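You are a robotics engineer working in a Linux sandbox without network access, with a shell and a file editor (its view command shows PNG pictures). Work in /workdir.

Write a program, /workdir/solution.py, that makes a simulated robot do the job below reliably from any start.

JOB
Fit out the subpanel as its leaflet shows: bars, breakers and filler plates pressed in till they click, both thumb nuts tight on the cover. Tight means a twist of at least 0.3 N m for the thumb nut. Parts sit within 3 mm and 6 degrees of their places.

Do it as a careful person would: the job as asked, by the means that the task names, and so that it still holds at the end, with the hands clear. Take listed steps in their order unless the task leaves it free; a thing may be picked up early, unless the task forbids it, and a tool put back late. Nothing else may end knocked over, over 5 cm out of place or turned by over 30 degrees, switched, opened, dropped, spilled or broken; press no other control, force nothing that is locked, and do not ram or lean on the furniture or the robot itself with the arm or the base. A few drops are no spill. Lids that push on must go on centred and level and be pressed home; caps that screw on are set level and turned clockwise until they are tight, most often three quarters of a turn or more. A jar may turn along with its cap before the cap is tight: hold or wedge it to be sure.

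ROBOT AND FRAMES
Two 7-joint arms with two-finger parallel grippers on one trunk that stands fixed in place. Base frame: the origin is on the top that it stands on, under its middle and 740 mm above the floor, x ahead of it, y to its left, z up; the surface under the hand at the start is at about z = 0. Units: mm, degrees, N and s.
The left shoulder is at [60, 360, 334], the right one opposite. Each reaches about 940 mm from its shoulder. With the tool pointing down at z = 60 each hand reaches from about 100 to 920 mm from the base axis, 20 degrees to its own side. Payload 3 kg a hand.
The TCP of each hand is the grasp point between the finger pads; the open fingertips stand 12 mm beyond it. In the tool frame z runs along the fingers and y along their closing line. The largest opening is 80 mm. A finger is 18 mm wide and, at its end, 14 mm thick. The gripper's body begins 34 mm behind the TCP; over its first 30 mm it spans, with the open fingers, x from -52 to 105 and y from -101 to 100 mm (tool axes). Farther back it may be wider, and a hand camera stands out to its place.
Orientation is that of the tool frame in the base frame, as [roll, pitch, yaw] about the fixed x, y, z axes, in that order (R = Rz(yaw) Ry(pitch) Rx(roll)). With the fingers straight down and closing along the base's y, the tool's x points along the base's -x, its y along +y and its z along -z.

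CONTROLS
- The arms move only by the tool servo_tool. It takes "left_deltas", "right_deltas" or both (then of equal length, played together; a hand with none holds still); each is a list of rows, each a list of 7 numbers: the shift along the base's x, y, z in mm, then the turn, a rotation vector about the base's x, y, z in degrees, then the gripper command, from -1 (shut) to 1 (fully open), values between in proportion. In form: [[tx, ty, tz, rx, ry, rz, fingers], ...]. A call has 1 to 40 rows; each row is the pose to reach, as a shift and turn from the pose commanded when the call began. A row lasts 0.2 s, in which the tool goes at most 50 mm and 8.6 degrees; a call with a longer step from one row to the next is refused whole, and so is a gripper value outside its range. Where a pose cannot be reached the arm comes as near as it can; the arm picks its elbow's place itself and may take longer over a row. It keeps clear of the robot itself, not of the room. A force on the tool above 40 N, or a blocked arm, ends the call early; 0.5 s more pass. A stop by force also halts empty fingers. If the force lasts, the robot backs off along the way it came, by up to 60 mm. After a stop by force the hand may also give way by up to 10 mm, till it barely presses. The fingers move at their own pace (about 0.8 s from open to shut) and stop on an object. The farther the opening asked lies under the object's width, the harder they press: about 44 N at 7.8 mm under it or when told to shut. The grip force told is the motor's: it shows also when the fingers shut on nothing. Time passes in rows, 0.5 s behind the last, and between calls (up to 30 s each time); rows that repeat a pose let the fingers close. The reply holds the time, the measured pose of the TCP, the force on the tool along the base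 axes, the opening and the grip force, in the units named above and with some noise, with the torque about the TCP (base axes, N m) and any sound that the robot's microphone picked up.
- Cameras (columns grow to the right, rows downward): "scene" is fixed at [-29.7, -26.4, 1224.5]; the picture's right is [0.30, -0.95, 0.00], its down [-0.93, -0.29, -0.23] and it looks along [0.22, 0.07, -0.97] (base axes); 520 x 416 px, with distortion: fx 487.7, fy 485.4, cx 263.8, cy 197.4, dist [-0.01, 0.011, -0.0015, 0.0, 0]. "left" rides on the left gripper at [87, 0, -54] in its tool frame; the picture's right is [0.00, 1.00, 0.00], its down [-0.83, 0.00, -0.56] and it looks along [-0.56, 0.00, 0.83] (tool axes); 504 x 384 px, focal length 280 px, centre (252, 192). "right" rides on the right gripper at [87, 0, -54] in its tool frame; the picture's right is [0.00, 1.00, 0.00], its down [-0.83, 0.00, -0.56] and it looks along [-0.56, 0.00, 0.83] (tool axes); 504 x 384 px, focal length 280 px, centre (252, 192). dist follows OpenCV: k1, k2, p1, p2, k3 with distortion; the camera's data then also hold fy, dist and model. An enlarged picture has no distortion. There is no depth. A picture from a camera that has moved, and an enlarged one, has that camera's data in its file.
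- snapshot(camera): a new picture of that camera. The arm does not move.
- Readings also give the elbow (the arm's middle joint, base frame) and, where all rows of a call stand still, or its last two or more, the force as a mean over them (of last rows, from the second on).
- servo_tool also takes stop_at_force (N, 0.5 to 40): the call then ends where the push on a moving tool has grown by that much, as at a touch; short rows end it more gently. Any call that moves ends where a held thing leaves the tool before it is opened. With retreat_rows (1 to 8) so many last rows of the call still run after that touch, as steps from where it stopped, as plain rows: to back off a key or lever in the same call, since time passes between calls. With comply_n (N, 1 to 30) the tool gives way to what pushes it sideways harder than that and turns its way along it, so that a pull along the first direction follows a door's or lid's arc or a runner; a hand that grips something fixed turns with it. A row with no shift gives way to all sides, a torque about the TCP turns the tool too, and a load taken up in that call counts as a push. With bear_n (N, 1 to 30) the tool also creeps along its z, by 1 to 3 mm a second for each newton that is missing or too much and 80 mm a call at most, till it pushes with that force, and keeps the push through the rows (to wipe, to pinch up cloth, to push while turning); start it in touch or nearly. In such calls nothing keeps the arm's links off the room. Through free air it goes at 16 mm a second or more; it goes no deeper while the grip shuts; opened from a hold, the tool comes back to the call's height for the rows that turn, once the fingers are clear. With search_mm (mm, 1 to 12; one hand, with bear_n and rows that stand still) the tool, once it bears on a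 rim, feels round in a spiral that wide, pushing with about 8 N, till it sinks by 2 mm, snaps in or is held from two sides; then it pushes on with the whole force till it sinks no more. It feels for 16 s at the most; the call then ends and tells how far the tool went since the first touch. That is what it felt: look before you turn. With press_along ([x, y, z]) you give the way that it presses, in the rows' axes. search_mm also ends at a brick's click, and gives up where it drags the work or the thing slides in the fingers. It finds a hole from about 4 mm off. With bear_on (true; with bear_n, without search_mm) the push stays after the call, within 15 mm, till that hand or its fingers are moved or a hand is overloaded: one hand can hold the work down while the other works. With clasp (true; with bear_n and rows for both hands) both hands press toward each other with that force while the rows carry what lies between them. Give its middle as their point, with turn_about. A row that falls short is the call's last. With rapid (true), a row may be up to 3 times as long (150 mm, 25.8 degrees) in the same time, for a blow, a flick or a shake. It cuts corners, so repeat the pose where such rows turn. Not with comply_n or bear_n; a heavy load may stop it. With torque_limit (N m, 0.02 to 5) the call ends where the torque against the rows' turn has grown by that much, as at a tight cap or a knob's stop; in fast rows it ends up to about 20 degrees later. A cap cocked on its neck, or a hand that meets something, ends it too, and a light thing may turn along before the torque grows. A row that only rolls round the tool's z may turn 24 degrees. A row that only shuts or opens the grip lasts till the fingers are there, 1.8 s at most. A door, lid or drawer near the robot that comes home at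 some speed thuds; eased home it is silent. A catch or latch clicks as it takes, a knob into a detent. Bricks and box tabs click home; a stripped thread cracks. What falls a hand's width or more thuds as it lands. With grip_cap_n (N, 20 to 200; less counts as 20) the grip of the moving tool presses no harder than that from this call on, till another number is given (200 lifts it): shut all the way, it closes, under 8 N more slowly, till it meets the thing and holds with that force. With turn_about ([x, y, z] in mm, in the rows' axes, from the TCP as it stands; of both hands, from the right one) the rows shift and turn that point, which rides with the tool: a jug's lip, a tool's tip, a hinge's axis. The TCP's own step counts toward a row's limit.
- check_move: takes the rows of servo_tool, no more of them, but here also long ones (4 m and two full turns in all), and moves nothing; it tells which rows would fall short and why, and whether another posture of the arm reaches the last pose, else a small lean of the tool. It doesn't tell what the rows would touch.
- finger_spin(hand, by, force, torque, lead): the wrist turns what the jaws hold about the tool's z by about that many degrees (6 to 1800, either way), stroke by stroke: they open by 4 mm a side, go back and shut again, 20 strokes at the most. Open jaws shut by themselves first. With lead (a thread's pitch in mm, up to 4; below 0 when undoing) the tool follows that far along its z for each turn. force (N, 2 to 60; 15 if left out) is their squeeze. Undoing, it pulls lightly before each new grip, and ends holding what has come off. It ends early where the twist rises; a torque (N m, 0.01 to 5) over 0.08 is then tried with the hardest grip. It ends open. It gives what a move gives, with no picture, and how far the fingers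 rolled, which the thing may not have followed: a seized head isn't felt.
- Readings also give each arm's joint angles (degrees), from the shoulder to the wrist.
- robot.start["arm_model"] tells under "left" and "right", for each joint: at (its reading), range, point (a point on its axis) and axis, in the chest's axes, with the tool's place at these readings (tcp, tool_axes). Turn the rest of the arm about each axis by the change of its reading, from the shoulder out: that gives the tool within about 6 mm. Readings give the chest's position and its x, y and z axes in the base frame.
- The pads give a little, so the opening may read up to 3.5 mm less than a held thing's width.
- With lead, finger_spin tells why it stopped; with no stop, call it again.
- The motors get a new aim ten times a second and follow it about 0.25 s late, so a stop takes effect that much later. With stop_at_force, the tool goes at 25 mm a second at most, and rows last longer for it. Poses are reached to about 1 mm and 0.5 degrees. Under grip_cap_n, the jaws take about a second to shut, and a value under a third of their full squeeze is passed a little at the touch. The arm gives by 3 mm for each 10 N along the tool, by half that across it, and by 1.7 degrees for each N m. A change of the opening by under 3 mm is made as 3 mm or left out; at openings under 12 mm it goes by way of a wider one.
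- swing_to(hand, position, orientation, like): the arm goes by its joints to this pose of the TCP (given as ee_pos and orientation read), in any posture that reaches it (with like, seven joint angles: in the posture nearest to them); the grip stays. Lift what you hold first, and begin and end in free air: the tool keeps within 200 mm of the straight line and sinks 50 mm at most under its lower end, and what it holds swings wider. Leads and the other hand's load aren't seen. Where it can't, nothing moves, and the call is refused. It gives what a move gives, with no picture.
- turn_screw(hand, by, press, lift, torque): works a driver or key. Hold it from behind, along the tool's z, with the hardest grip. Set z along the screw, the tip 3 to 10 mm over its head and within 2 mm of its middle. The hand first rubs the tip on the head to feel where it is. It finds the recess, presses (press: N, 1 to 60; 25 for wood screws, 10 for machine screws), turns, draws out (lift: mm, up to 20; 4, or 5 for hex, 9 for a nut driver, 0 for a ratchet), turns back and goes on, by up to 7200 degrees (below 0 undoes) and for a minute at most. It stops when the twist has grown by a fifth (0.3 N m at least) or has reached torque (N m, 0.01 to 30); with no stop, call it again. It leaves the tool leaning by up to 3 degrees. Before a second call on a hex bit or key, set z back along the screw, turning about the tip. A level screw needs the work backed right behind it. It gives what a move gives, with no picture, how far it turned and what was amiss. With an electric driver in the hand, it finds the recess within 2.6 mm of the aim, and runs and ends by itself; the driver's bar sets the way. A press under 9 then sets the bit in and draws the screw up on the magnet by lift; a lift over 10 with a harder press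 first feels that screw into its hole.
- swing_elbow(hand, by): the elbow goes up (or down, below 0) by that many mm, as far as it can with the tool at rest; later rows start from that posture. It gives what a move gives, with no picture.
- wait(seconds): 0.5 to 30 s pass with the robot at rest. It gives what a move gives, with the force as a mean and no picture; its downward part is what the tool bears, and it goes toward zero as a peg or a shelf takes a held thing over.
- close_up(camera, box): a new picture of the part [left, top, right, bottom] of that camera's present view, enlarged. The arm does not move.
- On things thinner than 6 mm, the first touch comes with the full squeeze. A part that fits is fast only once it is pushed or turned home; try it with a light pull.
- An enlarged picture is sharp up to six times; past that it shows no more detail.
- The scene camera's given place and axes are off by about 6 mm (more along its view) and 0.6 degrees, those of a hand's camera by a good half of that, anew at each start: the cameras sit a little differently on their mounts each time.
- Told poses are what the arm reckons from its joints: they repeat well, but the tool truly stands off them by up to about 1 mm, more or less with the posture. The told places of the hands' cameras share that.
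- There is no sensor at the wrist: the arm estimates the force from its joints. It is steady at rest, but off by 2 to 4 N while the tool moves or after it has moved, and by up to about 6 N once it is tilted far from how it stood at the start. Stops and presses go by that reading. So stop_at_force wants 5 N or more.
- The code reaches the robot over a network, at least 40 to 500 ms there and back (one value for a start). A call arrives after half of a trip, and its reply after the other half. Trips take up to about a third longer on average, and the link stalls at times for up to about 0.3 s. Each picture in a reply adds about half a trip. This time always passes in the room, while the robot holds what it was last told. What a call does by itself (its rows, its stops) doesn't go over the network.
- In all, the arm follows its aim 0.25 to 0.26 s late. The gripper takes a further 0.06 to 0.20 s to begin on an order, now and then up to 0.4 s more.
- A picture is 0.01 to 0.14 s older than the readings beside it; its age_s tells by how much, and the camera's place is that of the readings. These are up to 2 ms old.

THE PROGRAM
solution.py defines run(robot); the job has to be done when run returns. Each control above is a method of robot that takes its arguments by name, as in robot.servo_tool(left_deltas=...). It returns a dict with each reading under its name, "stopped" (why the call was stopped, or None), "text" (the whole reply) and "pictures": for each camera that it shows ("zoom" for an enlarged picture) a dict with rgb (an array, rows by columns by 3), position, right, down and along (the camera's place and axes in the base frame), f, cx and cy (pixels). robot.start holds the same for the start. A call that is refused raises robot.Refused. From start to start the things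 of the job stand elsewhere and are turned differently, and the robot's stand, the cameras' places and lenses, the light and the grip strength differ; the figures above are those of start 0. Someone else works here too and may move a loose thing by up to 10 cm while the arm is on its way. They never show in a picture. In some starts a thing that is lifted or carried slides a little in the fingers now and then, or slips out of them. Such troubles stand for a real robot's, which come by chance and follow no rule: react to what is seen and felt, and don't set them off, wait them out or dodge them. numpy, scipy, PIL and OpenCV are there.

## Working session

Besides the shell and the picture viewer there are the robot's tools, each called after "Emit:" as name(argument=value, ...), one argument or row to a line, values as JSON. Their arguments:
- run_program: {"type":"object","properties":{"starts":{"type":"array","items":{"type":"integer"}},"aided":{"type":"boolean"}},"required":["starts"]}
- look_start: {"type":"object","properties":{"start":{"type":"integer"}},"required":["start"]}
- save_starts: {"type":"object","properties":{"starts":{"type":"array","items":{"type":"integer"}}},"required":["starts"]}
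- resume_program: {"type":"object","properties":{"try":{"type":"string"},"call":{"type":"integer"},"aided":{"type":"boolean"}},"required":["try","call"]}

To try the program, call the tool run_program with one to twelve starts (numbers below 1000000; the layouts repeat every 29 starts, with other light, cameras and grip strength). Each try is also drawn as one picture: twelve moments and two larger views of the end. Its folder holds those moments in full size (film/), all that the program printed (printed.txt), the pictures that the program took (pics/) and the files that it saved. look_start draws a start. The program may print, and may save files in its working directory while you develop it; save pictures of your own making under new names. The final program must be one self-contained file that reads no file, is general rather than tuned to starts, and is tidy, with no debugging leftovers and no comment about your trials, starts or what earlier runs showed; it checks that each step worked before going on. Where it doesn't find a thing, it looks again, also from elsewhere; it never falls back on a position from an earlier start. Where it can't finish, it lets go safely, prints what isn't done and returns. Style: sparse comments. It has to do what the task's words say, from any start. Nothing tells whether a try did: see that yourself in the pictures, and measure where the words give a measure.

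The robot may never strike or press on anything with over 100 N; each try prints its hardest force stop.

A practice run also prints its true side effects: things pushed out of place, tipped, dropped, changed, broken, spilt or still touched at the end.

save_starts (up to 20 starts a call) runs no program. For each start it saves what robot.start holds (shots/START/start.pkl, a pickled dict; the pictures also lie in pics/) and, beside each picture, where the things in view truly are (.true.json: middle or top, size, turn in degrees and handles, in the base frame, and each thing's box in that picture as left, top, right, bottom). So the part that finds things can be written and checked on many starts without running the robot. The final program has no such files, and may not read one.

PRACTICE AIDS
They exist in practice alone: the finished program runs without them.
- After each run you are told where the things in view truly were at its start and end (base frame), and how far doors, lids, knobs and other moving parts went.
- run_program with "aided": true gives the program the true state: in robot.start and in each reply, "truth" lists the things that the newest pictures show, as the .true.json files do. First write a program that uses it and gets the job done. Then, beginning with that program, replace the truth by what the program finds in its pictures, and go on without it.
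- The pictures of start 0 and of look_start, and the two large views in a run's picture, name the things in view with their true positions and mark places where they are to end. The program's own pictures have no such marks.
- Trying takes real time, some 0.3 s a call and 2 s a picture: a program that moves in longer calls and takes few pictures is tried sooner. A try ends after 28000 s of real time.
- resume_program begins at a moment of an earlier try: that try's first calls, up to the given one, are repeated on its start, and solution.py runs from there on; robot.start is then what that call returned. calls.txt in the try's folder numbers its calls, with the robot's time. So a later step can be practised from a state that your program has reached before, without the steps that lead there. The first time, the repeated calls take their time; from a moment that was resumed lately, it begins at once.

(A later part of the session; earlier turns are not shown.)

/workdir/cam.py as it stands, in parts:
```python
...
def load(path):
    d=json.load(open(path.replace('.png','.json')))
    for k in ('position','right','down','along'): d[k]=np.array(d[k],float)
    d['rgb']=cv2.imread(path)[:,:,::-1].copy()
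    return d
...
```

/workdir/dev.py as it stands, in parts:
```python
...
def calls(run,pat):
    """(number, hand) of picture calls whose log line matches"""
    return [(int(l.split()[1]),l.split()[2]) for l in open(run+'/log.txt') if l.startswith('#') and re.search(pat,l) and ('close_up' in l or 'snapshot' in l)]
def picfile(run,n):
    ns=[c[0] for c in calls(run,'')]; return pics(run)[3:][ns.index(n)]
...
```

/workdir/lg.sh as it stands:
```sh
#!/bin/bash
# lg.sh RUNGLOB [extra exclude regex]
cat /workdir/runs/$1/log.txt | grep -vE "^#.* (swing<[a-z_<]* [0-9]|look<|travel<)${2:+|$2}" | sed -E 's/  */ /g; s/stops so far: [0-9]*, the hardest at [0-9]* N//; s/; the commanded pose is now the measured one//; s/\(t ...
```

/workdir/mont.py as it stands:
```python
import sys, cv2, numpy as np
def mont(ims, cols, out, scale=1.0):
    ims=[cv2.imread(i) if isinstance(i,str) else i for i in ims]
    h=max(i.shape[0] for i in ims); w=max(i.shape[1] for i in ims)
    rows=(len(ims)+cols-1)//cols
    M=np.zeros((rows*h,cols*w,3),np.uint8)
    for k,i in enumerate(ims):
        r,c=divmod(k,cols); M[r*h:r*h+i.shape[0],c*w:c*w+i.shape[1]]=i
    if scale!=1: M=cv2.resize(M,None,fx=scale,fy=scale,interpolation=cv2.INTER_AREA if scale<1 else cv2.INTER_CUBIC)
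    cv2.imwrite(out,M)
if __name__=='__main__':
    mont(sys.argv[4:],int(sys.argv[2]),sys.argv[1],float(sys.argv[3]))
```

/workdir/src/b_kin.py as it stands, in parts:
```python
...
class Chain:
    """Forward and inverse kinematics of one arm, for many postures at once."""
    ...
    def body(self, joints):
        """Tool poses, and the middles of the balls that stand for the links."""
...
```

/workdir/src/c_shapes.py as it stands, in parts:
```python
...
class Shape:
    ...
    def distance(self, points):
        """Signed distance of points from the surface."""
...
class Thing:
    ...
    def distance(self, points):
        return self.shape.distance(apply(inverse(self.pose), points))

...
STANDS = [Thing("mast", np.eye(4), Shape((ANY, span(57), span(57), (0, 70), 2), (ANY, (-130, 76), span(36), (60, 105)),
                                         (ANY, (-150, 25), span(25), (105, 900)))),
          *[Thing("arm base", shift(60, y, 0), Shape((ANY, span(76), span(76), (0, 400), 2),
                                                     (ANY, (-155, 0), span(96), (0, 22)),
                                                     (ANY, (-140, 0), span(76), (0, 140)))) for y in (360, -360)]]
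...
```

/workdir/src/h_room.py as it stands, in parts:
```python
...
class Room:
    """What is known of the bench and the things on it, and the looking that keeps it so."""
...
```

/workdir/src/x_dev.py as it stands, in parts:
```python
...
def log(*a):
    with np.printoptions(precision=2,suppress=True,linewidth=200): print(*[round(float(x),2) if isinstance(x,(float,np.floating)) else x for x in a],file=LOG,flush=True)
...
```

View /workdir/tmp/a.png

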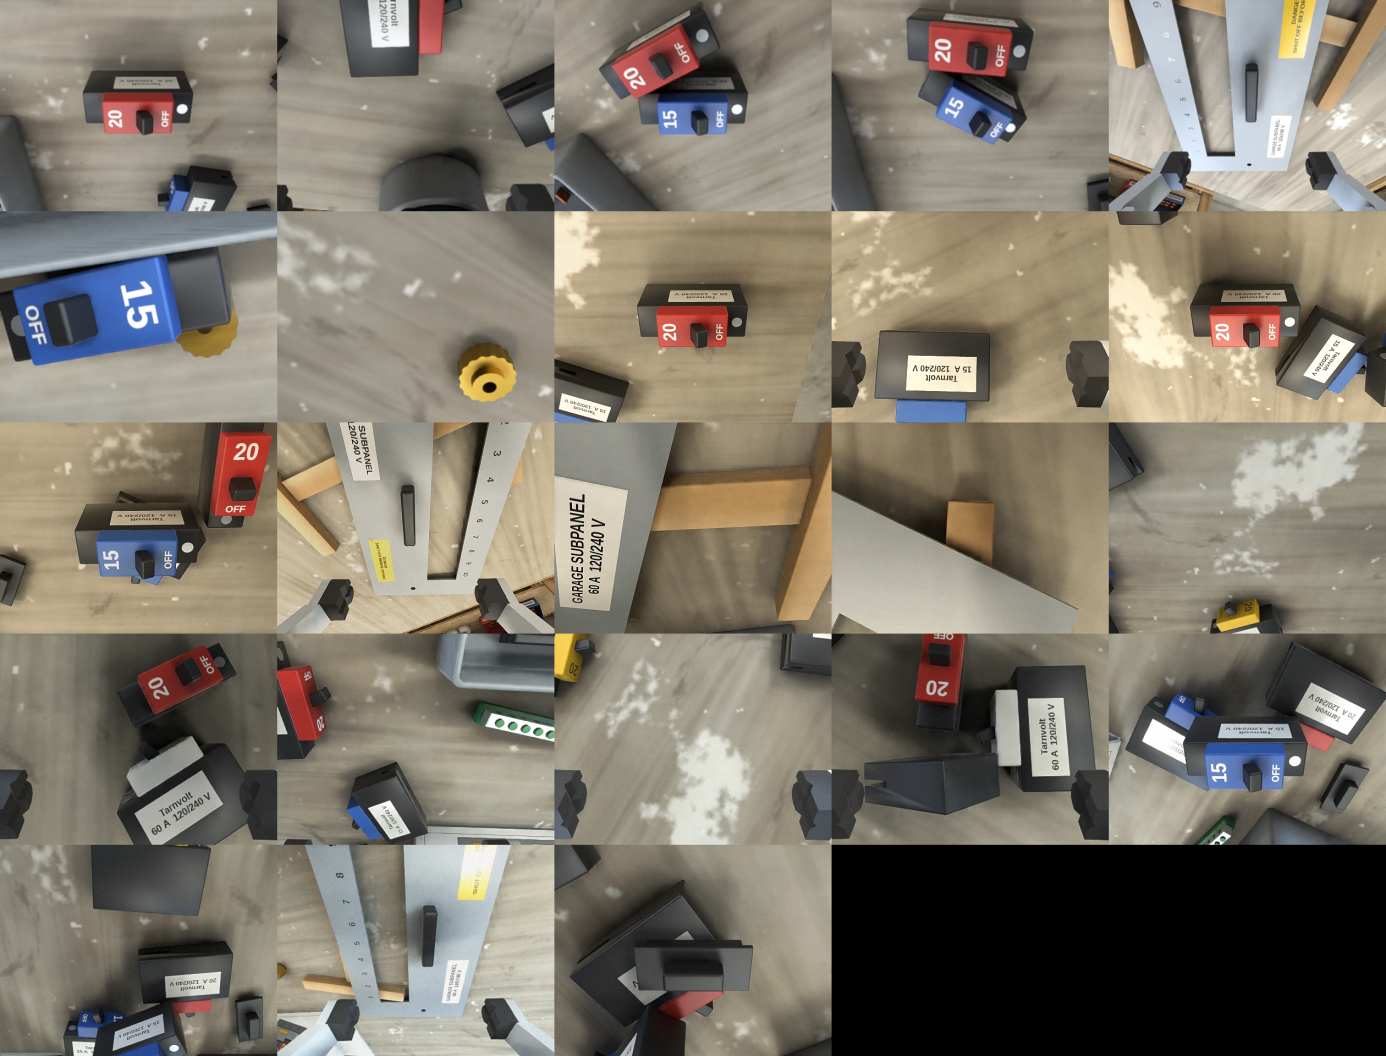

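```bash
cd /workdir
cat > lg2.sh <<'E'
#!/bin/bash
X='move<grip|^#[^a-z]* [lr] move<[a-z_<]* [^a-z]*F[^a-z]*w [0-9.]* *(\{.stop_at_force.: [0-9]*\})? *(stops so far: [0-9]*, the hardest at [0-9]* N)?$|find_large|AUDIT ok|sight_panel|ease|  off|as much as was asked|calibrate'
W=${W:-190} ./lg.sh "$1" "$X${2:+|$2}" | uniq
E
chmod +x lg2.sh; ./lg2.sh '016_start1' 'locate|gauge|AUDIT' | head -60; grep -h "find_large" runs/016_start[14]/log.txt | sed -E 's/  */ /g'; grep -h -A4 "spun\|torque" runs/016_start[14]/log.txt | sed -E 's/  */ /g' | cut -c1-500 | head -30
```

```text
# 61 l swing<travel<face REFUSED swing_to was refused: it found no way there; nothing moved [-73.9, 44.7, 100.2, 116.7, -42.4, 40.7, -70.3] [-86.1, 67.2, 97.1, 165.3, -77.2, 69.8, -171.6] [-
# 63 l swing<travel<face REFUSED swing_to was refused: it found no way there; nothing moved [-75.4, 48.3, 99.6, 123.5, -47.1, 45.4, -85.8] [-86.1, 67.2, 97.1, 165.3, -77.2, 69.8, -171.6] [-5
# 65 l swing<travel<face REFUSED swing_to was refused: it found no way there; nothing moved [-77.6, 51.0, 99.3, 131.0, -52.2, 49.1, -100.7] [-86.1, 67.2, 97.1, 165.3, -77.2, 69.8, -171.6] [-
# 67 l swing<travel<face REFUSED swing_to was refused: it found no way there; nothing moved [-79.5, 53.7, 98.7, 138.2, -56.6, 53.0, -116.3] [-86.1, 67.2, 97.1, 165.3, -77.2, 69.8, -171.6] [-
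# 69 l swing<travel<face REFUSED swing_to was refused: it found no way there; nothing moved [-81.8, 56.0, 98.4, 145.8, -61.3, 56.3, -132.2] [-86.1, 67.2, 97.1, 165.3, -77.2, 69.8, -171.6] [-
# 89 l swing<travel<face REFUSED swing_to was refused: it found no way there; nothing moved [-27.8, 13.4, 74.4, 132.6, -26.3, 99.1, -114.0] [-87.5, 54.3, 107.7, 170.3, -81.8, 61.5, -70.5] [-
# 92 l swing<travel<face REFUSED swing_to was refused: it found no way there; nothing moved [-57.3, 42.7, 103.5, 146.4, -43.2, 89.5, -93.4] [-87.5, 54.3, 107.7, 170.3, -81.8, 61.5, -70.5] [-
# 94 l swing<travel<face REFUSED swing_to was refused: it found no way there; nothing moved [-69.8, 46.0, 105.6, 155.7, -57.1, 77.4, -85.2] [-87.5, 54.3, 107.7, 170.3, -81.8, 61.5, -70.5] [-
# 96 l swing<travel<face REFUSED swing_to was refused: it found no way there; nothing moved [-85.1, 42.0, 111.8, 165.2, -66.7, 59.6, -79.3] [-87.5, 54.3, 107.7, 170.3, -81.8, 61.5, -70.5] [-
# 98 l swing<travel<face REFUSED swing_to was refused: it found no way there; nothing moved [-108.3, 30.1, 130.9, 172.2, -64.5, 36.0, -79.0] [-87.5, 54.3, 107.7, 170.3, -81.8, 61.5, -70.5] [
SETBACK no pick
>> pick main breaker [170.87 88.17 25.25] right 13.72 46 [31.12 0. 56.8 ] [-0.97 -0. -0.26]
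>> set_down [410.12 -397.25 25.2 ] [0.87 0.5 0. ]
>> pick main breaker [440. -380. 25.25] right 7.08 46 [0. 0. 59.85] [-0.71 -0. -0.71]
>> set_down [600. -339.95 0. ] [0. 0. 1.]
>> pick main breaker [600. -340. 34.5] right 1.26 46 [0. 0. 57.] [-0. -0. -1.]
>> seat main breaker right 0.94 [-0. -1. -0.01]
 touch [0.05 -0.58 2.1 -0.51 0.03 0.27]
# 211 r move<seat<g 325.9 [353.3 303.2 72.4] F [-7.8 -20.3 27.8] w 45.8 {'bear_n': 30, 'press_along': [0, 0, -1]} heard: snap
 press [0.25 -0.88 0.5 -0.11 0.23 -0.03]
 seated [-0.53 0.17 -1.29 -0.98 0.41 -0.01] 0.72 [{'name': 'white main breaker', 'centre': [353.0, 302.0, 51.0], 'size': [50.0, 76.0, 70.0], 'yaw': -90.0, 'tilt': 0, 'foot_top_z': [16.0, 86.
>> pick red breaker [610.88 -105.39 12.45] right 8.67 46 [-4.85 0. 59.85] [0.71 -0. -0.71]
SETBACK the red breaker lies differently
>> pick red breaker [610.89 -105.46 12.55] right 8.67 46 [4.85 0. 59.85] [-0.71 -0. -0.71]
>> set_down [599.95 -340. 0. ] [0. 0. 1.]
>> pick red breaker [600. -340. 34.5] right 2.59 46 [0. 0. 57.] [-0. -0. -1.]
SETBACK the red breaker is not where it was
>> pick red breaker [534.32 22.18 12.45] right 13.76 44 [-3.92 -36.8 22. ] [0.97 0.26 -0. ]
SETBACK the red breaker lies differently
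>> pick red breaker [536.35 23.12 12.55] right 13.85 44 [3.92 36.8 22. ] [-0.97 -0.26 -0. ]
# 252 r move<pick<g 398.5 [546.9 -14.3 68.7] F [-1.8 -1.7 -1.3] w 59.8  stopped in row 5 (right hand): the force on the tool passed its limit at 40 N 
SETBACK the red breaker was missed
>> pick red breaker [536.7 23.37 12.55] right 13.86 44 [3.92 36.8 22. ] [-0.97 -0.26 -0. ]
SETBACK the red breaker was missed
>> pick red breaker [536.5 23.37 12.55] right 13.88 44 [3.92 36.8 22. ] [-0.97 -0.26 -0. ]
SETBACK the red breaker was missed
>> pick blue breaker [493.31 -224.82 12.55] right 7.34 46 [4.85 0. 59.85] [-0.71 -0. -0.71]
SETBACK the blue breaker was missed
>> pick blue breaker [494.47 -225.02 12.55] right 7.34 46 [4.85 0. 59.85] [-0.71 -0. -0.71]
SETBACK the blue breaker is not where it was
>> pick blue breaker [236.7 -220.5 12.55] left 11.82 58 [2. 17. 29.] [-1. -0. -0.]
>> set_down [420. -165.5 12.5] [-0. -1. 0.]
>> pick blue breaker [420. -200. 12.55] right 7.22 46 [4.85 0. 59.85] [-0.71 -0. -0.71]
SETBACK the blue breaker was missed
>> pick blue breaker [419.33 -199.62 12.55] right 7.23 46 [4.85 0. 59.85] [-0.71 -0. -0.71]
SETBACK the blue breaker lies differently
>> pick blue breaker [414.77 -199.64 12.45] right 7.26 46 [-4.85 0. 59.85] [0.71 -0. -0.71]
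SETBACK the blue breaker was missed
>> pick blue breaker [414.46 -199.46 12.45] right 7.25 46 [-4.85 0. 59.85] [0.71 -0. -0.71]
SETBACK the blue breaker was missed
>> pick blue breaker [412.53 -198.91 12.45] right 7.2 46 [-4.85 0. 59.85] [0.71 -0. -0.71]
SETBACK the blue breaker lies differently
>> pick blue breaker [409.32 -198.97 12.55] right 7.2 46 [4.85 0. 59.85] [-0.71 -0. -0.71]
SETBACK the blue breaker was missed
>> pick blue breaker [409.47 -199.11 12.55] right 7.2 46 [4.85 0. 59.85] [-0.71 -0. -0.71]
SETBACK the blue breaker was missed
>> pick blue breaker [410.71 -198.67 12.55] right 7.19 46 [4.85 0. 59.85] [-0.71 -0. -0.71]
SETBACK the blue breaker was missed
>> pick blue breaker [406.74 -198.71 12.55] right 7.2 46 [4.85 0. 59.85] [-0.71 -0. -0.71]
SETBACK the blue breaker was missed
 find_large 1.4s panel [323.43 199.51 40.5 ] z [0. 0. 1.] x [ 0.01 -1. 0. ] 1.0 0.51
 find_large 0.2s leaflet [717.18 221.51 92.54] z [-0.88 -0.01 0.47] x [ 0.01 -1. -0. ] 1.0 0.32
 find_large 0.2s leaflet [708.63 206.8 92.54] z [-0.88 0.09 0.47] x [-0.1 -1. -0. ] 1.0 0.11
 find_large 0.2s leaflet [719.33 271.73 92.54] z [-0.88 -0. 0.47] x [ 0. -1. -0.] 1.0 0.44
 find_large 0.3s cover [303.2 594.82 24.26] z [0.07 0. 1. ] x [ 0.52 0.85 -0.04] 1.0 0.76
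 find_large 0.1s rest [674.13 188.83 9. ] z [0. 0. 1.] x [1. 0. 0.] 1.0 0.0
 find_large 1.5s panel [323.54 -0.73 40.5 ] z [ 0. -0. 1.] x [-0. -1. -0.] 1.0 0.43
 find_large 0.2s leaflet [684.8 49.04 92.54] z [-0.87 -0.13 0.47] x [ 0.14 -0.99 -0. ] 1.0 0.08
 find_large 0.2s leaflet [712.53 -7.2 92.54] z [-0.88 -0. 0.47] x [ 0. -1. -0.] 1.0 0.24
 find_large 0.2s leaflet [687.27 102.49 92.54] z [-0.87 -0.16 0.47] x [ 0.18 -0.98 0. ] 1.0 0.11
 find_large 0.3s cover [415.75 433.97 27.45] z [0.05 0.1 0.99] x [-0.98 0.22 0.03] 1.0 0.74
 find_large 0.1s rest [387.05 347.16 9. ] z [ 0. -0. 1.] x [ 0.27 0.96 -0. ] 1.0 0.18
# 653 r seat<g<advance 1116.5 [292.8 351.9 86.1] F [-1.7 -0.9 -0.7] w 0.0 {'by': 1800, 'force': 20, 'torque': 0.45, 'lead': 1.0} stops so far: 6, the hardest at 44 N fingers rolled: 250.0 strokes: 2 stopped: the grip shut on nothing
 spun [-18.4 -9.4 -8. 4.47 7.51 -68.79] [ 30.7 74.7 65.3 77.2 -74.4 65.3 -67.6] [ 0.09 -0.31 -0.09]
# 654 r look<seat<g close_up
[{'name': 'thumb nut', 'centre': [474.0, 328.0, 9.0], 'size': [27.0, 27.0, 18.0], 'yaw': -140.0, 'tilt': 0, 'foot_top_z': [0.0, 18.0]}, {'name': 'thumb nut', 'centre': [291.0, 333.0, 13.0], 'size': [27.0, 27.0, 18.0], 'yaw': 49.0, 'tilt': 0, 'foot_top_z': [4.0, 22.0]}]
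# 655 r seat<g<advance 1118.9 [292.8 351.9 86. ] F [-1.2 -0.9 -0.7] w 0.0 {'by': 1800, 'force': 20, 'torque': 0.45, 'lead': 1.0} stops so far: 6, the hardest at 44 N fingers rolled: 0.0 strokes: 0 stopped: the jaws are shut, and hold nothing
 spun [-18.4 -9.4 -8.1 4.47 7.51 -68.79] [ 30.7 74.7 65.3 77.2 -74.4 65.3 -67.6] [ 0.09 -0.29 -0.11]
# 656 r look<seat<g close_up
[{'name': 'thumb nut', 'centre': [474.0, 328.0, 9.0], 'size': [27.0, 27.0, 18.0], 'yaw': -140.0, 'tilt': 0, 'foot_top_z': [0.0, 18.0]}, {'name': 'thumb nut', 'centre': [291.0, 333.0, 13.0], 'size': [27.0, 27.0, 18.0], 'yaw': 49.0, 'tilt': 0, 'foot_top_z': [4.0, 22.0]}]
# 657 r seat<g<advance 1121.3 [292.8 351.9 86. ] F [-1.3 -0.9 -0.7] w 0.0 {'by': 1800, 'force': 20, 'torque': 0.45, 'lead': 1.0} stops so far: 6, the hardest at 44 N fingers rolled: 0.0 strokes: 0 stopped: the jaws are shut, and hold nothing
 spun [-18.4 -9.4 -8.1 4.47 7.51 -68.79] [ 30.7 74.7 65.3 77.2 -74.4 65.3 -67.6] [ 0.1 -0.31 -0.1 ]
# 658 r look<seat<g close_up
[{'name': 'thumb nut', 'centre': [474.0, 328.0, 9.0], 'size': [27.0, 27.0, 18.0], 'yaw': -140.0, 'tilt': 0, 'foot_top_z': [0.0, 18.0]}, {'name': 'thumb nut', 'centre': [291.0, 333.0, 13.0], 'size': [27.0, 27.0, 18.0], 'yaw': 49.0, 'tilt': 0, 'foot_top_z': [4.0, 22.0]}]
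# 659 r seat<g<advance 1123.7 [292.8 351.9 86. ] F [-1.3 -1. -0.7] w 0.0 {'by': 1800, 'force': 20, 'torque': 0.45, 'lead': 1.0} stops so far: 6, the hardest at 44 N fingers rolled: 0.0 strokes: 0 stopped: the jaws are shut, and hold nothing
 spun [-18.4 -9.4 -8.1 4.47 7.51 -68.79] [ 30.7 74.7 65.3 77.2 -74.4 65.3 -67.6] [ 0.11 -0.31 -0.1 ]
# 660 r look<seat<g close_up
[{'name': 'thumb nut', 'centre': [474.0, 328.0, 9.0], 'size': [27.0, 27.0, 18.0], 'yaw': -140.0, 'tilt': 0, 'foot_top_z': [0.0, 18.0]}, {'name': 'thumb nut', 'centre': [291.0, 333.0, 13.0], 'size': [27.0, 27.0, 18.0], 'yaw': 49.0, 'tilt': 0, 'foot_top_z': [4.0, 22.0]}]
# 661 r seat<g<advance 1126.1 [292.8 351.9 86. ] F [-1. -1.1 -0.9] w 0.0 {'by': 1800, 'force': 20, 'torque': 0.45, 'lead': 1.0} stops so far: 6, the hardest at 44 N fingers rolled: 0.0 strokes: 0 stopped: the jaws are shut, and hold nothing
 spun [-18.4 -9.4 -8.1 4.47 7.51 -68.79] [ 30.7 74.7 65.3 77.2 -74.4 65.3 -67.6] [ 0.12 -0.3 -0.1 ]
# 662 r look<seat<g close_up
[{'name': 'thumb nut', 'centre': [474.0, 328.0, 9.0], 'size': [27.0, 27.0, 18.0], 'yaw': -140.0, 'tilt': 0, 'foot_top_z': [0.0, 18.0]}, {'name': 'thumb nut', 'centre': [291.0, 333.0, 13.0], 'size': [27.0, 27.0, 18.0], 'yaw': 49.0, 'tilt': 0, 'foot_top_z': [4.0, 22.0]}]
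 eased [-18.4 -9.4 -8.1 4.47 7.51 -68.79]
# 663 r move<grip<release 1127.6 [292.7 351.9 86.3] F [-1.5 -1.1 -0.8] w 8.1 stops so far: 6, the hardest at 44 N
--
# 391 r seat<g<advance 661.0 [305.6 151.8 91.1] F [-0.7 1. 0.5] w 5.4 {'by': 1800, 'force': 20, 'torque': 0.45, 'lead': 1.0} stops so far: 3, the hardest at 47 N fingers rolled: 130.0 strokes: 2 stopped: the grip shut on nothing
 spun [ 8.57 12.87 -2.81 2.74 4.5 50.07] [ 58.9 27.5 5.5 118.1 -4.1 41.1 -43.1] [-0.15 -0.13 0.07]
# 392 r look<seat<g close_up
[{'name': 'thumb nut', 'centre': [442.0, 56.0, 9.0], 'size': [27.0, 27.0, 18.0], 'yaw': -144.0, 'tilt': 0, 'foot_top_z': [0.0, 18.0]}, {'name': 'thumb nut', 'centre': [261.0, 135.0, 13.0], 'size': [27.0, 27.0, 18.0], 'yaw': -7.0, 'tilt': 180, 'foot_top_z': [4.0, 22.0]}]
# 393 r seat<g<advance 746.4 [304.3 151.2 91.4] F [-0.9 1.3 0.6] w 12.4 {'by': 1800, 'force': 20, 'torque': 0.45, 'lead': 1.0} stops so far: 3, the hardest at 47 N fingers rolled: 1027.0 strokes: 9
 spun [ 7.27 12.27 -2.51 -3.63 -8.06 -72.37] [ 78.9 27.9 -14.4 118.6 10.4 40.9 70.5] [-0.01 -0.19 -0.01]
# 394 r look<seat<g close_up
```

```bash
cd /workdir && grep -h -B7 "was missed" runs/016_start[14]/log.txt | grep "seize" | sed -E 's/  */ /g' | cut -c1-90 | head -30; ./lg2.sh '016_start4' 'locate|gauge|AUDIT|REFUSED|spun|^\[|torque|seated|touch' | head -70
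```

```text
# 202 r move<grip<seize 306.9 [ 480.1 -192. 14.4] F [-0.8 1. 0.3] w 0.0 stops so far: 1, t
# 203 r move<grip<seize 308.5 [ 480.1 -192. 14.4] F [-0.9 0.9 0.3] w 60.1 stops so far: 1,
# 442 l move<grip<seize 1007.8 [ 240.3 -279.5 115.8] F [0.5 0.5 0.3] w 0.0 stops so far: 3
# 443 l move<grip<seize 1009.2 [ 240.3 -279.5 115.8] F [0.4 0.5 0.3] w 42.8 stops so far: 
# 451 l move<grip<seize 1019.2 [ 239.5 -279.5 116.3] F [-0.5 1.4 0. ] w 0.0 stops so far: 
# 452 l move<grip<seize 1020.6 [ 239.5 -279.5 116.3] F [-0.4 1.5 0. ] w 43.4 stops so far:
# 460 l move<grip<seize 1031.0 [ 237.7 -279.9 117.6] F [-1.1 0.4 -0.2] w 0.0 stops so far:
# 461 l move<grip<seize 1032.6 [ 237.7 -279.9 117.6] F [-1.1 0.4 -0.2] w 42.8 stops so far
# 469 l move<grip<seize 1042.6 [ 239.4 -280. 117. ] F [-2.2 0.5 -0.5] w 0.0 stops so far: 
# 470 l move<grip<seize 1044.0 [ 239.4 -280. 116.9] F [-2.1 0.6 -0.6] w 43.4 stops so far:
# 478 l move<grip<seize 1054.0 [ 238.5 -280.1 116.9] F [-2.1 -0.4 -0.9] w 0.0 stops so far
# 479 l move<grip<seize 1055.5 [ 238.5 -280.1 116.9] F [-2.2 -0.5 -1. ] w 43.0 stops so fa
SETBACK no pick
>> pick main breaker [288.72 -326.34 25.25] right 7.15 46 [0. 0. 59.85] [-0.71 -0. -0.71]
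# 153 r move<pick<g 209.2 [301.5 -348.6 104.7] F [-0.2 0.1 -2.9] w 18.9 stopped in row 8 (right hand): the held thing left the tool
>> set_down [599.95 -380. 0. ] [0. 0. 1.]
>> pick main breaker [600. -380. 34.5] right 0.89 46 [0. 0. 57.] [-0. -0. -1.]
SETBACK the main breaker is not where it was
SETBACK no pick
>> pick red breaker [127.48 -96.39 12.55] left 11.38 58 [3.92 18.8 29. ] [-0.97 -0.26 -0. ]
>> set_down [300. -394.5 12.5] [0. 1. 0.]
# 184 l move<set_down<g 276.2 [319.8 -367.2 59.1] F [-0.7 0.7 -0.9] w 58.9  stopped in row 6 (left hand): the force on the tool passed its limit at 40 N 
>> pick red breaker [300. -360. 12.55] right 7.32 46 [4.85 0. 59.85] [-0.71 -0. -0.71]
SETBACK the red breaker is not where it was
>> pick red breaker [445.39 -180.56 12.55] right 11.57 44 [2. 34. 22.] [-1. -0. -0.]
SETBACK the red breaker was missed
>> pick red breaker [445.7 -181.13 12.55] right 11.57 44 [2. 34. 22.] [-1. -0. -0.]
SETBACK the red breaker is not where it was
SETBACK no pick
>> pick blue breaker [537.48 -207.19 12.55] right 10.98 58 [2. 17. 29.] [-1. -0. -0.]
# 216 r move<pick<g 330.0 [520.7 -210.7 93.7] F [0.5 1.1 -0.5] w 0.9  stopped in row 8 (right hand): the held thing left the tool
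>> set_down [582.75 -350.12 12.5 ] [0.5 -0.87 0. ]
>> pick blue breaker [600. -380. 12.55] right 6.66 46 [4.85 0. 59.85] [-0.71 -0. -0.71]
SETBACK the blue breaker is not where it was
>> pick blue breaker [649.84 -248.41 12.55] right 11.77 58 [4.89 20.79 29. ] [-0.87 -0.5 -0. ]
>> set_down [270.12 -377.25 12.5 ] [0.87 0.5 0. ]
# 244 r move<set_down<g 383.6 [306. -381.2 85. ] F [-0.8 1.9 0.7] w 58.0  stopped in row 4 (right hand): the force on the tool passed its limit at 40 N 
>> pick blue breaker [300. -360. 12.55] right 6.45 46 [4.85 0. 59.85] [-0.71 -0. -0.71]
SETBACK the blue breaker is not where it was
>> pick blue breaker [268.87 -531.36 12.55] right 12.1 58 [4.89 13.21 29. ] [-0.87 0.5 -0. ]
>> set_down [600. -305.5 12.5] [-0. -1. 0.]
>> pick blue breaker [600. -340. 12.55] right 6.76 46 [4.85 0. 59.85] [-0.71 -0. -0.71]
SETBACK the blue breaker was missed
>> pick blue breaker [597.82 -339. 12.55] right 6.84 46 [4.85 0. 59.85] [-0.71 -0. -0.71]
SETBACK the blue breaker was missed
>> pick blue breaker [597.87 -338.75 12.55] right 6.83 46 [4.85 0. 59.85] [-0.71 -0. -0.71]
>> set_down [479.98 -239.96 0. ] [0. 0. 1.]
# 298 r move<set_down<g 481.4 [484.6 -245.3 83.7] F [0.7 -0.7 1.5] w 45.7 {'stop_at_force': 7}  stopped in row 2 (right hand): the force on the tool passed its limit at 47 N 
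>> pick blue breaker [480. -240. 34.5] right 0.57 46 [0. 0. 57.] [-0. -0. -1.]
SETBACK the blue breaker is not where it was
SETBACK no pick
>> pick yellow breaker [464.09 -374.09 12.55] right 6.44 46 [4.85 0. 59.85] [-0.71 -0. -0.71]
SETBACK the yellow breaker was missed
>> pick yellow breaker [464.18 -374.99 12.55] right 6.44 46 [4.85 0. 59.85] [-0.71 -0. -0.71]
# 320 r move<pick<g 517.2 [486.5 -366.1 94. ] F [0.1 0.3 -0.4] w 23.0  stopped in row 7 (right hand): the held thing left the tool
>> set_down [480. -319.95 0. ] [0. 0. 1.]
>> pick yellow breaker [480. -320. 34.5] right 0.56 46 [0. 0. 57.] [-0. -0. -1.]
SETBACK the yellow breaker lies differently
>> pick yellow breaker [494.39 -346.49 12.55] right 6.45 46 [4.85 0. 59.85] [-0.71 -0. -0.71]
SETBACK the yellow breaker lies differently
>> pick yellow breaker [498.07 -361.12 12.55] right 6.45 46 [4.85 0. 59.85] [-0.71 -0. -0.71]
>> set_down [480. -319.95 0. ] [0. 0. 1.]
>> pick yellow breaker [480. -320. 34.5] right 0.56 46 [0. 0. 57.] [-0. -0. -1.]
SETBACK the yellow breaker is not where it was
SETBACK no pick
>> pick cover [416.01 434.08 27.61] left 1.41 14 [0. -21. 17.] [-0. -0. -1.]
SETBACK the cover is not where it was
SETBACK no pick
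>> pick thumb nut [451. 190.03 9. ] right 2.02 26.6 [0. 0. 19.] [-0. -0. -1.]
>> seat thumb nut right 0.5 [-0.5 -0.86 0.12]
# 389 r move<seat<g 638.5 [297.3 139. 94.9] F [-0.3 -0.2 7.4] w 25.7 {'bear_n': 8, 'press_along': [0, 0, -1]} 
 press [0.27 0.07 0.99 0.34 -0.56 -0. ]
>> pick thumb nut [441.2 56.58 9. ] left 6.36 26.6 [3.79 0. 21.89] [-0.5 0. -0.87]
>> set_down [240. -280. 0.] [0. 0. 1.]
>> pick thumb nut [240. -280. 9.] left 1.35 26.6 [0. 0. 19.] [-0. -0. -1.]
# 435 l move<travel<hover 998.8 [239.1 -279.5 116.8] F [0.7 0.7 0.7] w 39.4 left hand out of reach, approached as far as the arm can: row 1 (row 1: the arm would meet the robot's body; short
SETBACK the left arm found no way
>> pick thumb nut [240. -280. 9.] left 1.35 26.6 [0. 0. 19.] [-0. -0. -1.]
# 440 l move<pick<g 1005.3 [240.3 -279.5 115.7] F [0.4 0.6 0.3] w 42.5 left hand out of reach, approached as far as the arm can: row 1 (row 1: the arm would meet the robot's body; short by 1
# 441 l move<pick<g 1006.4 [240.3 -279.5 115.9] F [0.5 0.5 0.3] w 42.5 {'stop_at_force': 10} left hand out of reach, approached as far as the arm can: row 2 (row 2: the arm would meet the ro
SETBACK the thumb nut was missed
>> pick thumb nut [239.02 -279.95 9. ] left 1.35 26.6 [0. 0. 19.] [-0. -0. -1.]
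```

```bash
cd /workdir
./lg.sh '016_start1' | grep -B3 "was missed" | grep "move<pick" | cut -c1-150 | head -24; ./lg.sh '016_start4' | grep -B3 "was missed" | grep "move<pick" | cut -c1-150 | head -8; grep -m3 -h "meet the robot" runs/016_start4/log.txt | sed -E 's/  */ /g'; grep -h REFUSED runs/016_start[04]/log.txt | sed -E 's/.*nothing moved//' | awk '{print $8,$9,$10,$11,$12,$13,$14}' | uniq -c
```

```text
# 252 r move<pick<g 398.5 [546.9 -14.3 68.7] F [-1.8 -1.7 -1.3] w 59.8  stopped in row 5 (right hand): the force on the tool passed its limit at 40 N 
# 253 r move<pick<g 400.3 [547.7 -13.9 116.6] F [-0.2 -0.7 -2.5] w 59.8 
# 258 r move<pick<g 406.9 [547.2 -14.4 47.4] F [-1.9 1.1 -1.3] w 59.8 
# 259 r move<pick<g 408.1 [547.3 -14. 45.8] F [-1.9 -0.4 -2.8] w 59.8 {'stop_at_force': 10}  stopped in row 3 (right hand): the force on the tool chan
# 260 r move<pick<g 410.1 [546.7 -13.9 116.3] F [-1.4 0. -3. ] w 59.8 
# 265 r move<pick<g 416.8 [547. -14.5 47.3] F [-1.5 1.4 -0.7] w 59.8 
# 266 r move<pick<g 418.4 [547.7 -13.5 40.1] F [0.2 -1. -2. ] w 59.8 {'stop_at_force': 10}  stopped in row 5 (right hand): the force on the tool chang
# 267 r move<pick<g 420.7 [547.3 -14.8 117. ] F [-1.3 -0.1 -3.7] w 59.8 
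# 274 r move<pick<g 432.9 [471.3 -214.9 47.2] F [-1.7 -0.7 1.6] w 61.6 
# 275 r move<pick<g 434.6 [471.6 -214.1 39.4] F [-1.7 0.5 1.2] w 61.6 {'stop_at_force': 10}  stopped in row 5 (right hand): the force on the tool chan
# 276 r move<pick<g 436.9 [470.4 -215.2 117.1] F [-2.5 -0.3 -0.6] w 61.6 
# 309 r move<pick<g 500.6 [419. -225.2 46.8] F [-0.1 0.6 -1.7] w 61.6 
# 310 r move<pick<g 502.2 [419.3 -224.8 39.6] F [-0.6 0.3 -0.7] w 61.9 {'stop_at_force': 10}  stopped in row 4 (right hand): the force on the tool cha
# 311 r move<pick<g 504.5 [418.7 -225.2 117. ] F [-2.3 -1.1 -2.2] w 61.6 
# 319 r move<pick<g 515.0 [413.9 -224.3 46.5] F [-0.7 0.4 -0.7] w 61.6 
# 320 r move<pick<g 516.7 [414.5 -224.9 39.5] F [-1.4 -0.2 -2.3] w 61.6 {'stop_at_force': 10}  stopped in row 5 (right hand): the force on the tool ch
# 321 r move<pick<g 519.0 [413.3 -224.6 116.9] F [-1. -0.3 -3.2] w 61.6 
# 326 r move<pick<g 526.0 [412.2 -224.5 46.7] F [-1.3 -1.4 0.9] w 61.6 
# 327 r move<pick<g 527.7 [413.2 -224.3 39.5] F [-1.5 -0.3 2.9] w 61.6 {'stop_at_force': 10}  stopped in row 5 (right hand): the force on the tool cha
# 328 r move<pick<g 530.0 [411.2 -224.7 117.1] F [-0.2 0. -1.7] w 61.6 
# 336 r move<pick<g 540.6 [410.2 -225.3 46.7] F [-2.1 -0.8 0.3] w 61.6 
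# 337 r move<pick<g 542.4 [409.7 -224.9 39.2] F [-1.6 0.2 -2.1] w 61.6 {'stop_at_force': 10}  stopped in row 5 (right hand): the force on the tool cha
# 338 r move<pick<g 544.6 [408.6 -224.3 117.2] F [-2.6 -1.4 -3. ] w 61.6 
# 343 r move<pick<g 551.6 [410.8 -224. 47.5] F [-1.5 -1.1 0.2] w 61.6 
# 204 r move<pick<g 311.1 [480.2 -192.1 115. ] F [-0.7 1.2 0.2] w 60.1 
# 274 r move<pick<g 435.5 [598. -364.4 47.5] F [0.8 0.3 -1. ] w 61.9 
# 275 r move<pick<g 438.2 [597.9 -364. 27.4] F [-0.5 0.8 -1. ] w 61.9 {'stop_at_force': 10}  stopped in row 10 (right hand): the force on the tool cha
# 276 r move<pick<g 440.6 [597.7 -364.6 116.8] F [-0.4 1. -1.6] w 61.9 
# 281 r move<pick<g 446.9 [598. -364. 47.1] F [0. 0.5 -0.4] w 61.9 
# 282 r move<pick<g 449.5 [598. -363.9 27.1] F [0.7 1. -0.4] w 61.9 {'stop_at_force': 10}  stopped in row 9 (right hand): the force on the tool change
# 283 r move<pick<g 451.9 [597.4 -364.2 116.8] F [-0.2 1. -0.7] w 61.9 
# 310 r move<pick<g 499.8 [487.5 -365.8 47.2] F [-1.2 0.5 -0.2] w 61.7 
# 435 l move<travel<hover 998.8 [ 239.1 -279.5 116.8] F [0.7 0.7 0.7] w 39.4 left hand out of reach, approached as far as the arm can: row 1 (row 1: the arm would meet the robot's body; short by 6.0 mm and 1.0 degrees) stops so far: 3, the hardest at 47 N
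# 440 l move<pick<g 1005.3 [ 240.3 -279.5 115.7] F [0.4 0.6 0.3] w 42.5 left hand out of reach, approached as far as the arm can: row 1 (row 1: the arm would meet the robot's body; short by 10.0 mm and 0.0 degrees) stops so far: 3, the hardest at 47 N
# 441 l move<pick<g 1006.4 [ 240.3 -279.5 115.9] F [0.5 0.5 0.3] w 42.5 {'stop_at_force': 10} left hand out of reach, approached as far as the arm can: row 2 (row 2: the arm would meet the robot's body; short by 6.0 mm and 0.0 degrees) stops so far: 3, the hardest at 47 N
      5 [-86.0, 67.3, 97.1, 165.4, -77.2, 69.8, -171.5]
      5 [-87.4, 54.4, 107.8, 170.3, -81.8, 61.6, -70.5]
      1 [28.4, -81.7, -22.1, 162.8, -40.6, 32.6, 23.1]
      5 [64.0, 36.0, 11.5, 100.3, -9.6, 44.6, 20.2]
```

```bash
cd /workdir && export OMP_NUM_THREADS=1; grep -h REFUSED runs/016_start4/log.txt | cut -c1-30,80-250 | head -5; cat > tmp/t1.py <<'E'
import sys; sys.path.insert(0,'.')
from dev import *
class R: start=pickle.load(open('shots/4/start.pkl','rb'))
room=Room(R)
print(room.left.chain.low,room.left.chain.high)
for a,q in ((room.left,[64.0, 36.0, 11.5, 100.3, -9.6, 44.6, 20.2]),(room.right,[59.9,7.8,21.1,128.4,-4.3,44.6,-73]),(room.right,[61.8,16,18.7,129.9,-9.1,35.5,-69.6]),(room.left,[-86.0, 67.3, 97.1, 165.4, -77.2, 69.8, -171.5]),(room.right,[28.4, -81.7, -22.1, 162.8, -40.6, 32.6, 23.1])):
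    t,b=a.chain.body(np.array(q)); print(a.hand,t[0,:3,3],STANDS[0].distance(b[0])-Chain.RADII, a.room(np.array([q]))); k=(STANDS[0].distance(b[0])-Chain.RADII).argmin(); print('   ',b[0,k])
for s in range(0,29,2):
    p=pickle.load(open(f'shots/{s}/start.pkl','rb'))['pictures']['scene']; print(s,np.array(p['position']),np.array(p['along']),round(p['f']))
E
python3 tmp/t1.py
```

```text
# 425 l swing<travel<hover REF nothing moved [56.5, 52.9, 18.5, 69.9, 5.6, 83.8, 39.0] [64.0, 36.0, 11.5, 100.3, -9.6, 44.6, 20.2] [-53.4, -15.0, -1.5, 125.0, -0.3, 70.0, 0.4]
# 428 l swing<travel<hover REF nothing moved [33.7, 2.5, 2.4, 111.0, -39.9, 69.7, 16.9] [64.0, 36.0, 11.5, 100.3, -9.6, 44.6, 20.2] [-53.3, -15.0, -1.5, 125.0, -0.3, 70.0, 0.4]
# 430 l swing<travel<hover REF nothing moved [44.7, 17.5, 9.3, 106.3, -27.5, 58.9, 19.1] [64.0, 36.0, 11.5, 100.3, -9.6, 44.6, 20.2] [-53.3, -15.0, -1.5, 125.0, -0.3, 70.0, 0.4]
# 432 l swing<travel<hover REF nothing moved [52.6, 32.9, 19.0, 101.5, -19.2, 48.6, 23.2] [64.0, 36.0, 11.5, 100.3, -9.6, 44.6, 20.2] [-53.3, -15.0, -1.6, 125.0, -0.4, 70.0, 0.4]
# 434 l swing<travel<hover REF nothing moved [44.5, 41.2, 33.9, 99.4, -29.4, 48.3, 31.9] [64.0, 36.0, 11.5, 100.3, -9.6, 44.6, 20.2] [-53.3, -15.0, -1.6, 125.0, -0.4, 70.0, 0.4]
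[-164.  -99. -164.    6. -164.  -33. -209.] [164.  99. 164. 174. 164. 179. 119.]
left [ 239.68 -280.49  119.28] [240.7  304.11 217.77 183.36 153.43  58.73 150.6   98.88 110.41 132.38 216.72 253.05 203.36] [6.32]
    [107.83 112.83 548.03]
right [145.86 169.41 212.53] [307.32 236.91 258.83 250.41 242.14 192.29 148.03  84.85  44.94  37.73   1.4   19.27  67.13] [1.4]
    [ 75.37  35.27 474.57]
right [145.64 169.38 142.19] [305.85 238.65 246.09 229.08 212.73 171.18 113.24  71.31  50.01  49.66  10.91  18.38  71.52] [10.91]
    [ 83.79  40.94 412.22]
left [330.96 211.44 143.12] [276.17 271.19 372.85 445.73 518.61 549.38 589.09 554.61 481.37 421.66 432.91 399.94 339.03] [40.]
    [  0.25 364.19 334.  ]
right [ 377.34 -348.18  576.66] [324.97 214.3  321.06 358.25 396.05 486.22 405.63 455.06 419.49 388.23 328.89 295.58 362.01] [40.]
    [  31.56 -307.22  334.  ]
0 [ -29.7  -26.4 1224.5] [ 0.22  0.07 -0.97] 488
2 [  63.9 -696.9  776.6] [ 0.35  0.55 -0.76] 575
4 [ -63.1    8.9 1180.7] [ 0.36 -0.03 -0.93] 534
6 [ 67.6 924.  937.2] [ 0.15 -0.59 -0.79] 395
8 [140.2 972.5 603.2] [ 0.24 -0.8  -0.55] 416
10 [  12.9 -828.3  826.7] [ 0.21  0.65 -0.73] 469
12 [ -55.5   43.8 1157.7] [ 0.31  0.08 -0.95] 534
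14 [-109.1   30.1 1442.8] [ 0.31 -0.02 -0.95] 575
16 [-139.3 1271.9  961.6] [ 0.27 -0.73 -0.63] 521
18 [-20.5 792.5 933.7] [ 0.29 -0.47 -0.83] 432
20 [ -14.1   62.  1243.2] [ 0.23  0.05 -0.97] 435
22 [-256.8 -278.8  887.2] [ 0.55  0.34 -0.76] 462
24 [ 19.6 997.  726.3] [ 0.32 -0.67 -0.67] 398
26 [ -15.9 -101.1 1144.2] [ 0.25  0.16 -0.95] 504
28 [-38.4 900.1 910.9] [ 0.22 -0.55 -0.81] 412
```

```bash
cd /workdir && export OMP_NUM_THREADS=1; python3 - <<'E'
from dev import *
fs=[]
for r in ('0','1','4'):
    run='runs/016_start'+r
    for n,h in calls(run,'find_leaflet'): fs.append(picfile(run,n))
print(fs)
os.system('python3 mont.py tmp/a.png 4 0.7 '+' '.join(fs))
for s in range(29):
    seen={}
    for f in glob.glob(f'shots/{s}/**/*.true.json',recursive=True):
        j=json.load(open(f))
        for t in (j if isinstance(j,list) else j['things']):
            if 'leaflet' in t['name'] or 'rest' in t['name'] or 'cover' in t['name']: seen[t['name'][-5:]]=(t['centre'][:2],t['yaw'])
    print(s,sorted(seen.items()))
E
```

```text
['runs/016_start0/pics/023_left.png', 'runs/016_start0/pics/026_left.png', 'runs/016_start0/pics/034_right.png', 'runs/016_start1/pics/023_left.png', 'runs/016_start1/pics/026_left.png', 'runs/016_start1/pics/034_right.png', 'runs/016_start4/pics/017_right.png', 'runs/016_start4/pics/025_left.png', 'runs/016_start4/pics/031_right.png']
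0 [(' rest', ([310.0, 521.0], -70.0)), ('aflet', ([652.0, 275.0], -91.0)), ('cover', ([277.0, 601.0], -58.0))]
1 [(' rest', ([308.0, 513.0], -100.0)), ('aflet', ([670.0, 220.0], -90.0)), ('cover', ([304.0, 595.0], 59.0))]
2 [(' rest', ([297.0, 396.0], -84.0)), ('aflet', ([671.0, 108.0], -90.0)), ('cover', ([251.0, 452.0], 104.0))]
3 [(' rest', ([334.0, 505.0], -87.0)), ('aflet', ([618.0, 307.0], -89.0)), ('cover', ([304.0, 543.0], 170.0))]
4 [(' rest', ([387.0, 345.0], -106.0)), ('aflet', ([664.0, 40.0], -90.0)), ('cover', ([416.0, 434.0], 168.0))]
5 [(' rest', ([389.0, 525.0], -104.0)), ('aflet', ([659.0, 289.0], -90.0)), ('cover', ([393.0, 627.0], -105.0))]
6 [(' rest', ([399.0, 541.0], -96.0)), ('aflet', ([664.0, 240.0], -90.0)), ('cover', ([393.0, 634.0], 179.0))]
7 [(' rest', ([282.0, 529.0], -92.0)), ('aflet', ([666.0, 263.0], -88.0)), ('cover', ([261.0, 619.0], -170.0))]
8 [(' rest', ([371.0, 332.0], -74.0)), ('aflet', ([886.0, 30.0], 90.0)), ('cover', ([285.0, 400.0], 80.0))]
9 [(' rest', ([364.0, 528.0], -104.0)), ('aflet', ([673.0, 193.0], -90.0)), ('cover', ([343.0, 542.0], -4.0))]
10 [(' rest', ([324.0, 310.0], -92.0)), ('aflet', ([653.0, 77.0], -84.0)), ('cover', ([294.0, 409.0], 106.0))]
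11 [(' rest', ([377.0, 541.0], -83.0)), ('aflet', ([668.0, 249.0], -90.0)), ('cover', ([288.0, 548.0], -178.0))]
12 [(' rest', ([318.0, 508.0], -104.0)), ('aflet', ([654.0, 256.0], -90.0)), ('cover', ([292.0, 605.0], 177.0))]
13 [('aflet', ([886.0, 30.0], 90.0)), ('cover', ([331.0, 298.0], -14.0))]
14 [(' rest', ([395.0, 400.0], -90.0)), ('aflet', ([664.0, 140.0], -90.0)), ('cover', ([395.0, 400.0], 180.0))]
15 [(' rest', ([365.0, 531.0], -77.0)), ('aflet', ([661.0, 329.0], -89.0)), ('cover', ([344.0, 629.0], 88.0))]
16 [(' rest', ([292.0, 535.0], -81.0)), ('aflet', ([664.0, 240.0], -90.0)), ('cover', ([232.0, 569.0], -18.0))]
17 [(' rest', ([355.0, 327.0], -87.0)), ('aflet', ([886.0, 30.0], 90.0)), ('cover', ([344.0, 430.0], 116.0))]
18 [(' rest', ([313.0, 429.0], -83.0)), ('aflet', ([663.0, 130.0], -90.0)), ('cover', ([327.0, 497.0], -69.0))]
19 [(' rest', ([347.0, 445.0], -85.0)), ('aflet', ([836.0, 130.0], 90.0)), ('cover', ([396.0, 526.0], -87.0))]
20 [(' rest', ([318.0, 555.0], -88.0)), ('aflet', ([664.0, 240.0], -90.0)), ('cover', ([326.0, 632.0], 75.0))]
21 [(' rest', ([416.0, 525.0], -88.0)), ('aflet', ([667.0, 315.0], -91.0)), ('cover', ([321.0, 522.0], 15.0))]
22 [(' rest', ([363.0, 545.0], -93.0)), ('aflet', ([671.0, 252.0], -91.0)), ('cover', ([387.0, 629.0], 7.0))]
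23 [(' rest', ([387.0, 466.0], -88.0)), ('aflet', ([665.0, 216.0], -91.0)), ('cover', ([336.0, 569.0], 27.0))]
24 [(' rest', ([392.0, 520.0], -109.0)), ('aflet', ([664.0, 240.0], -90.0)), ('cover', ([354.0, 585.0], 13.0))]
25 [(' rest', ([341.0, 532.0], -99.0)), ('aflet', ([673.0, 240.0], -89.0)), ('cover', ([335.0, 601.0], -74.0))]
26 [(' rest', ([396.0, 493.0], -90.0)), ('aflet', ([665.0, 233.0], -90.0)), ('cover', ([396.0, 493.0], 180.0))]
27 [(' rest', ([377.0, 508.0], -96.0)), ('aflet', ([664.0, 240.0], -90.0)), ('cover', ([309.0, 583.0], 129.0))]
28 [(' rest', ([357.0, 516.0], -89.0)), ('aflet', ([886.0, 230.0], 90.0)), ('cover', ([329.0, 577.0], -104.0))]
```

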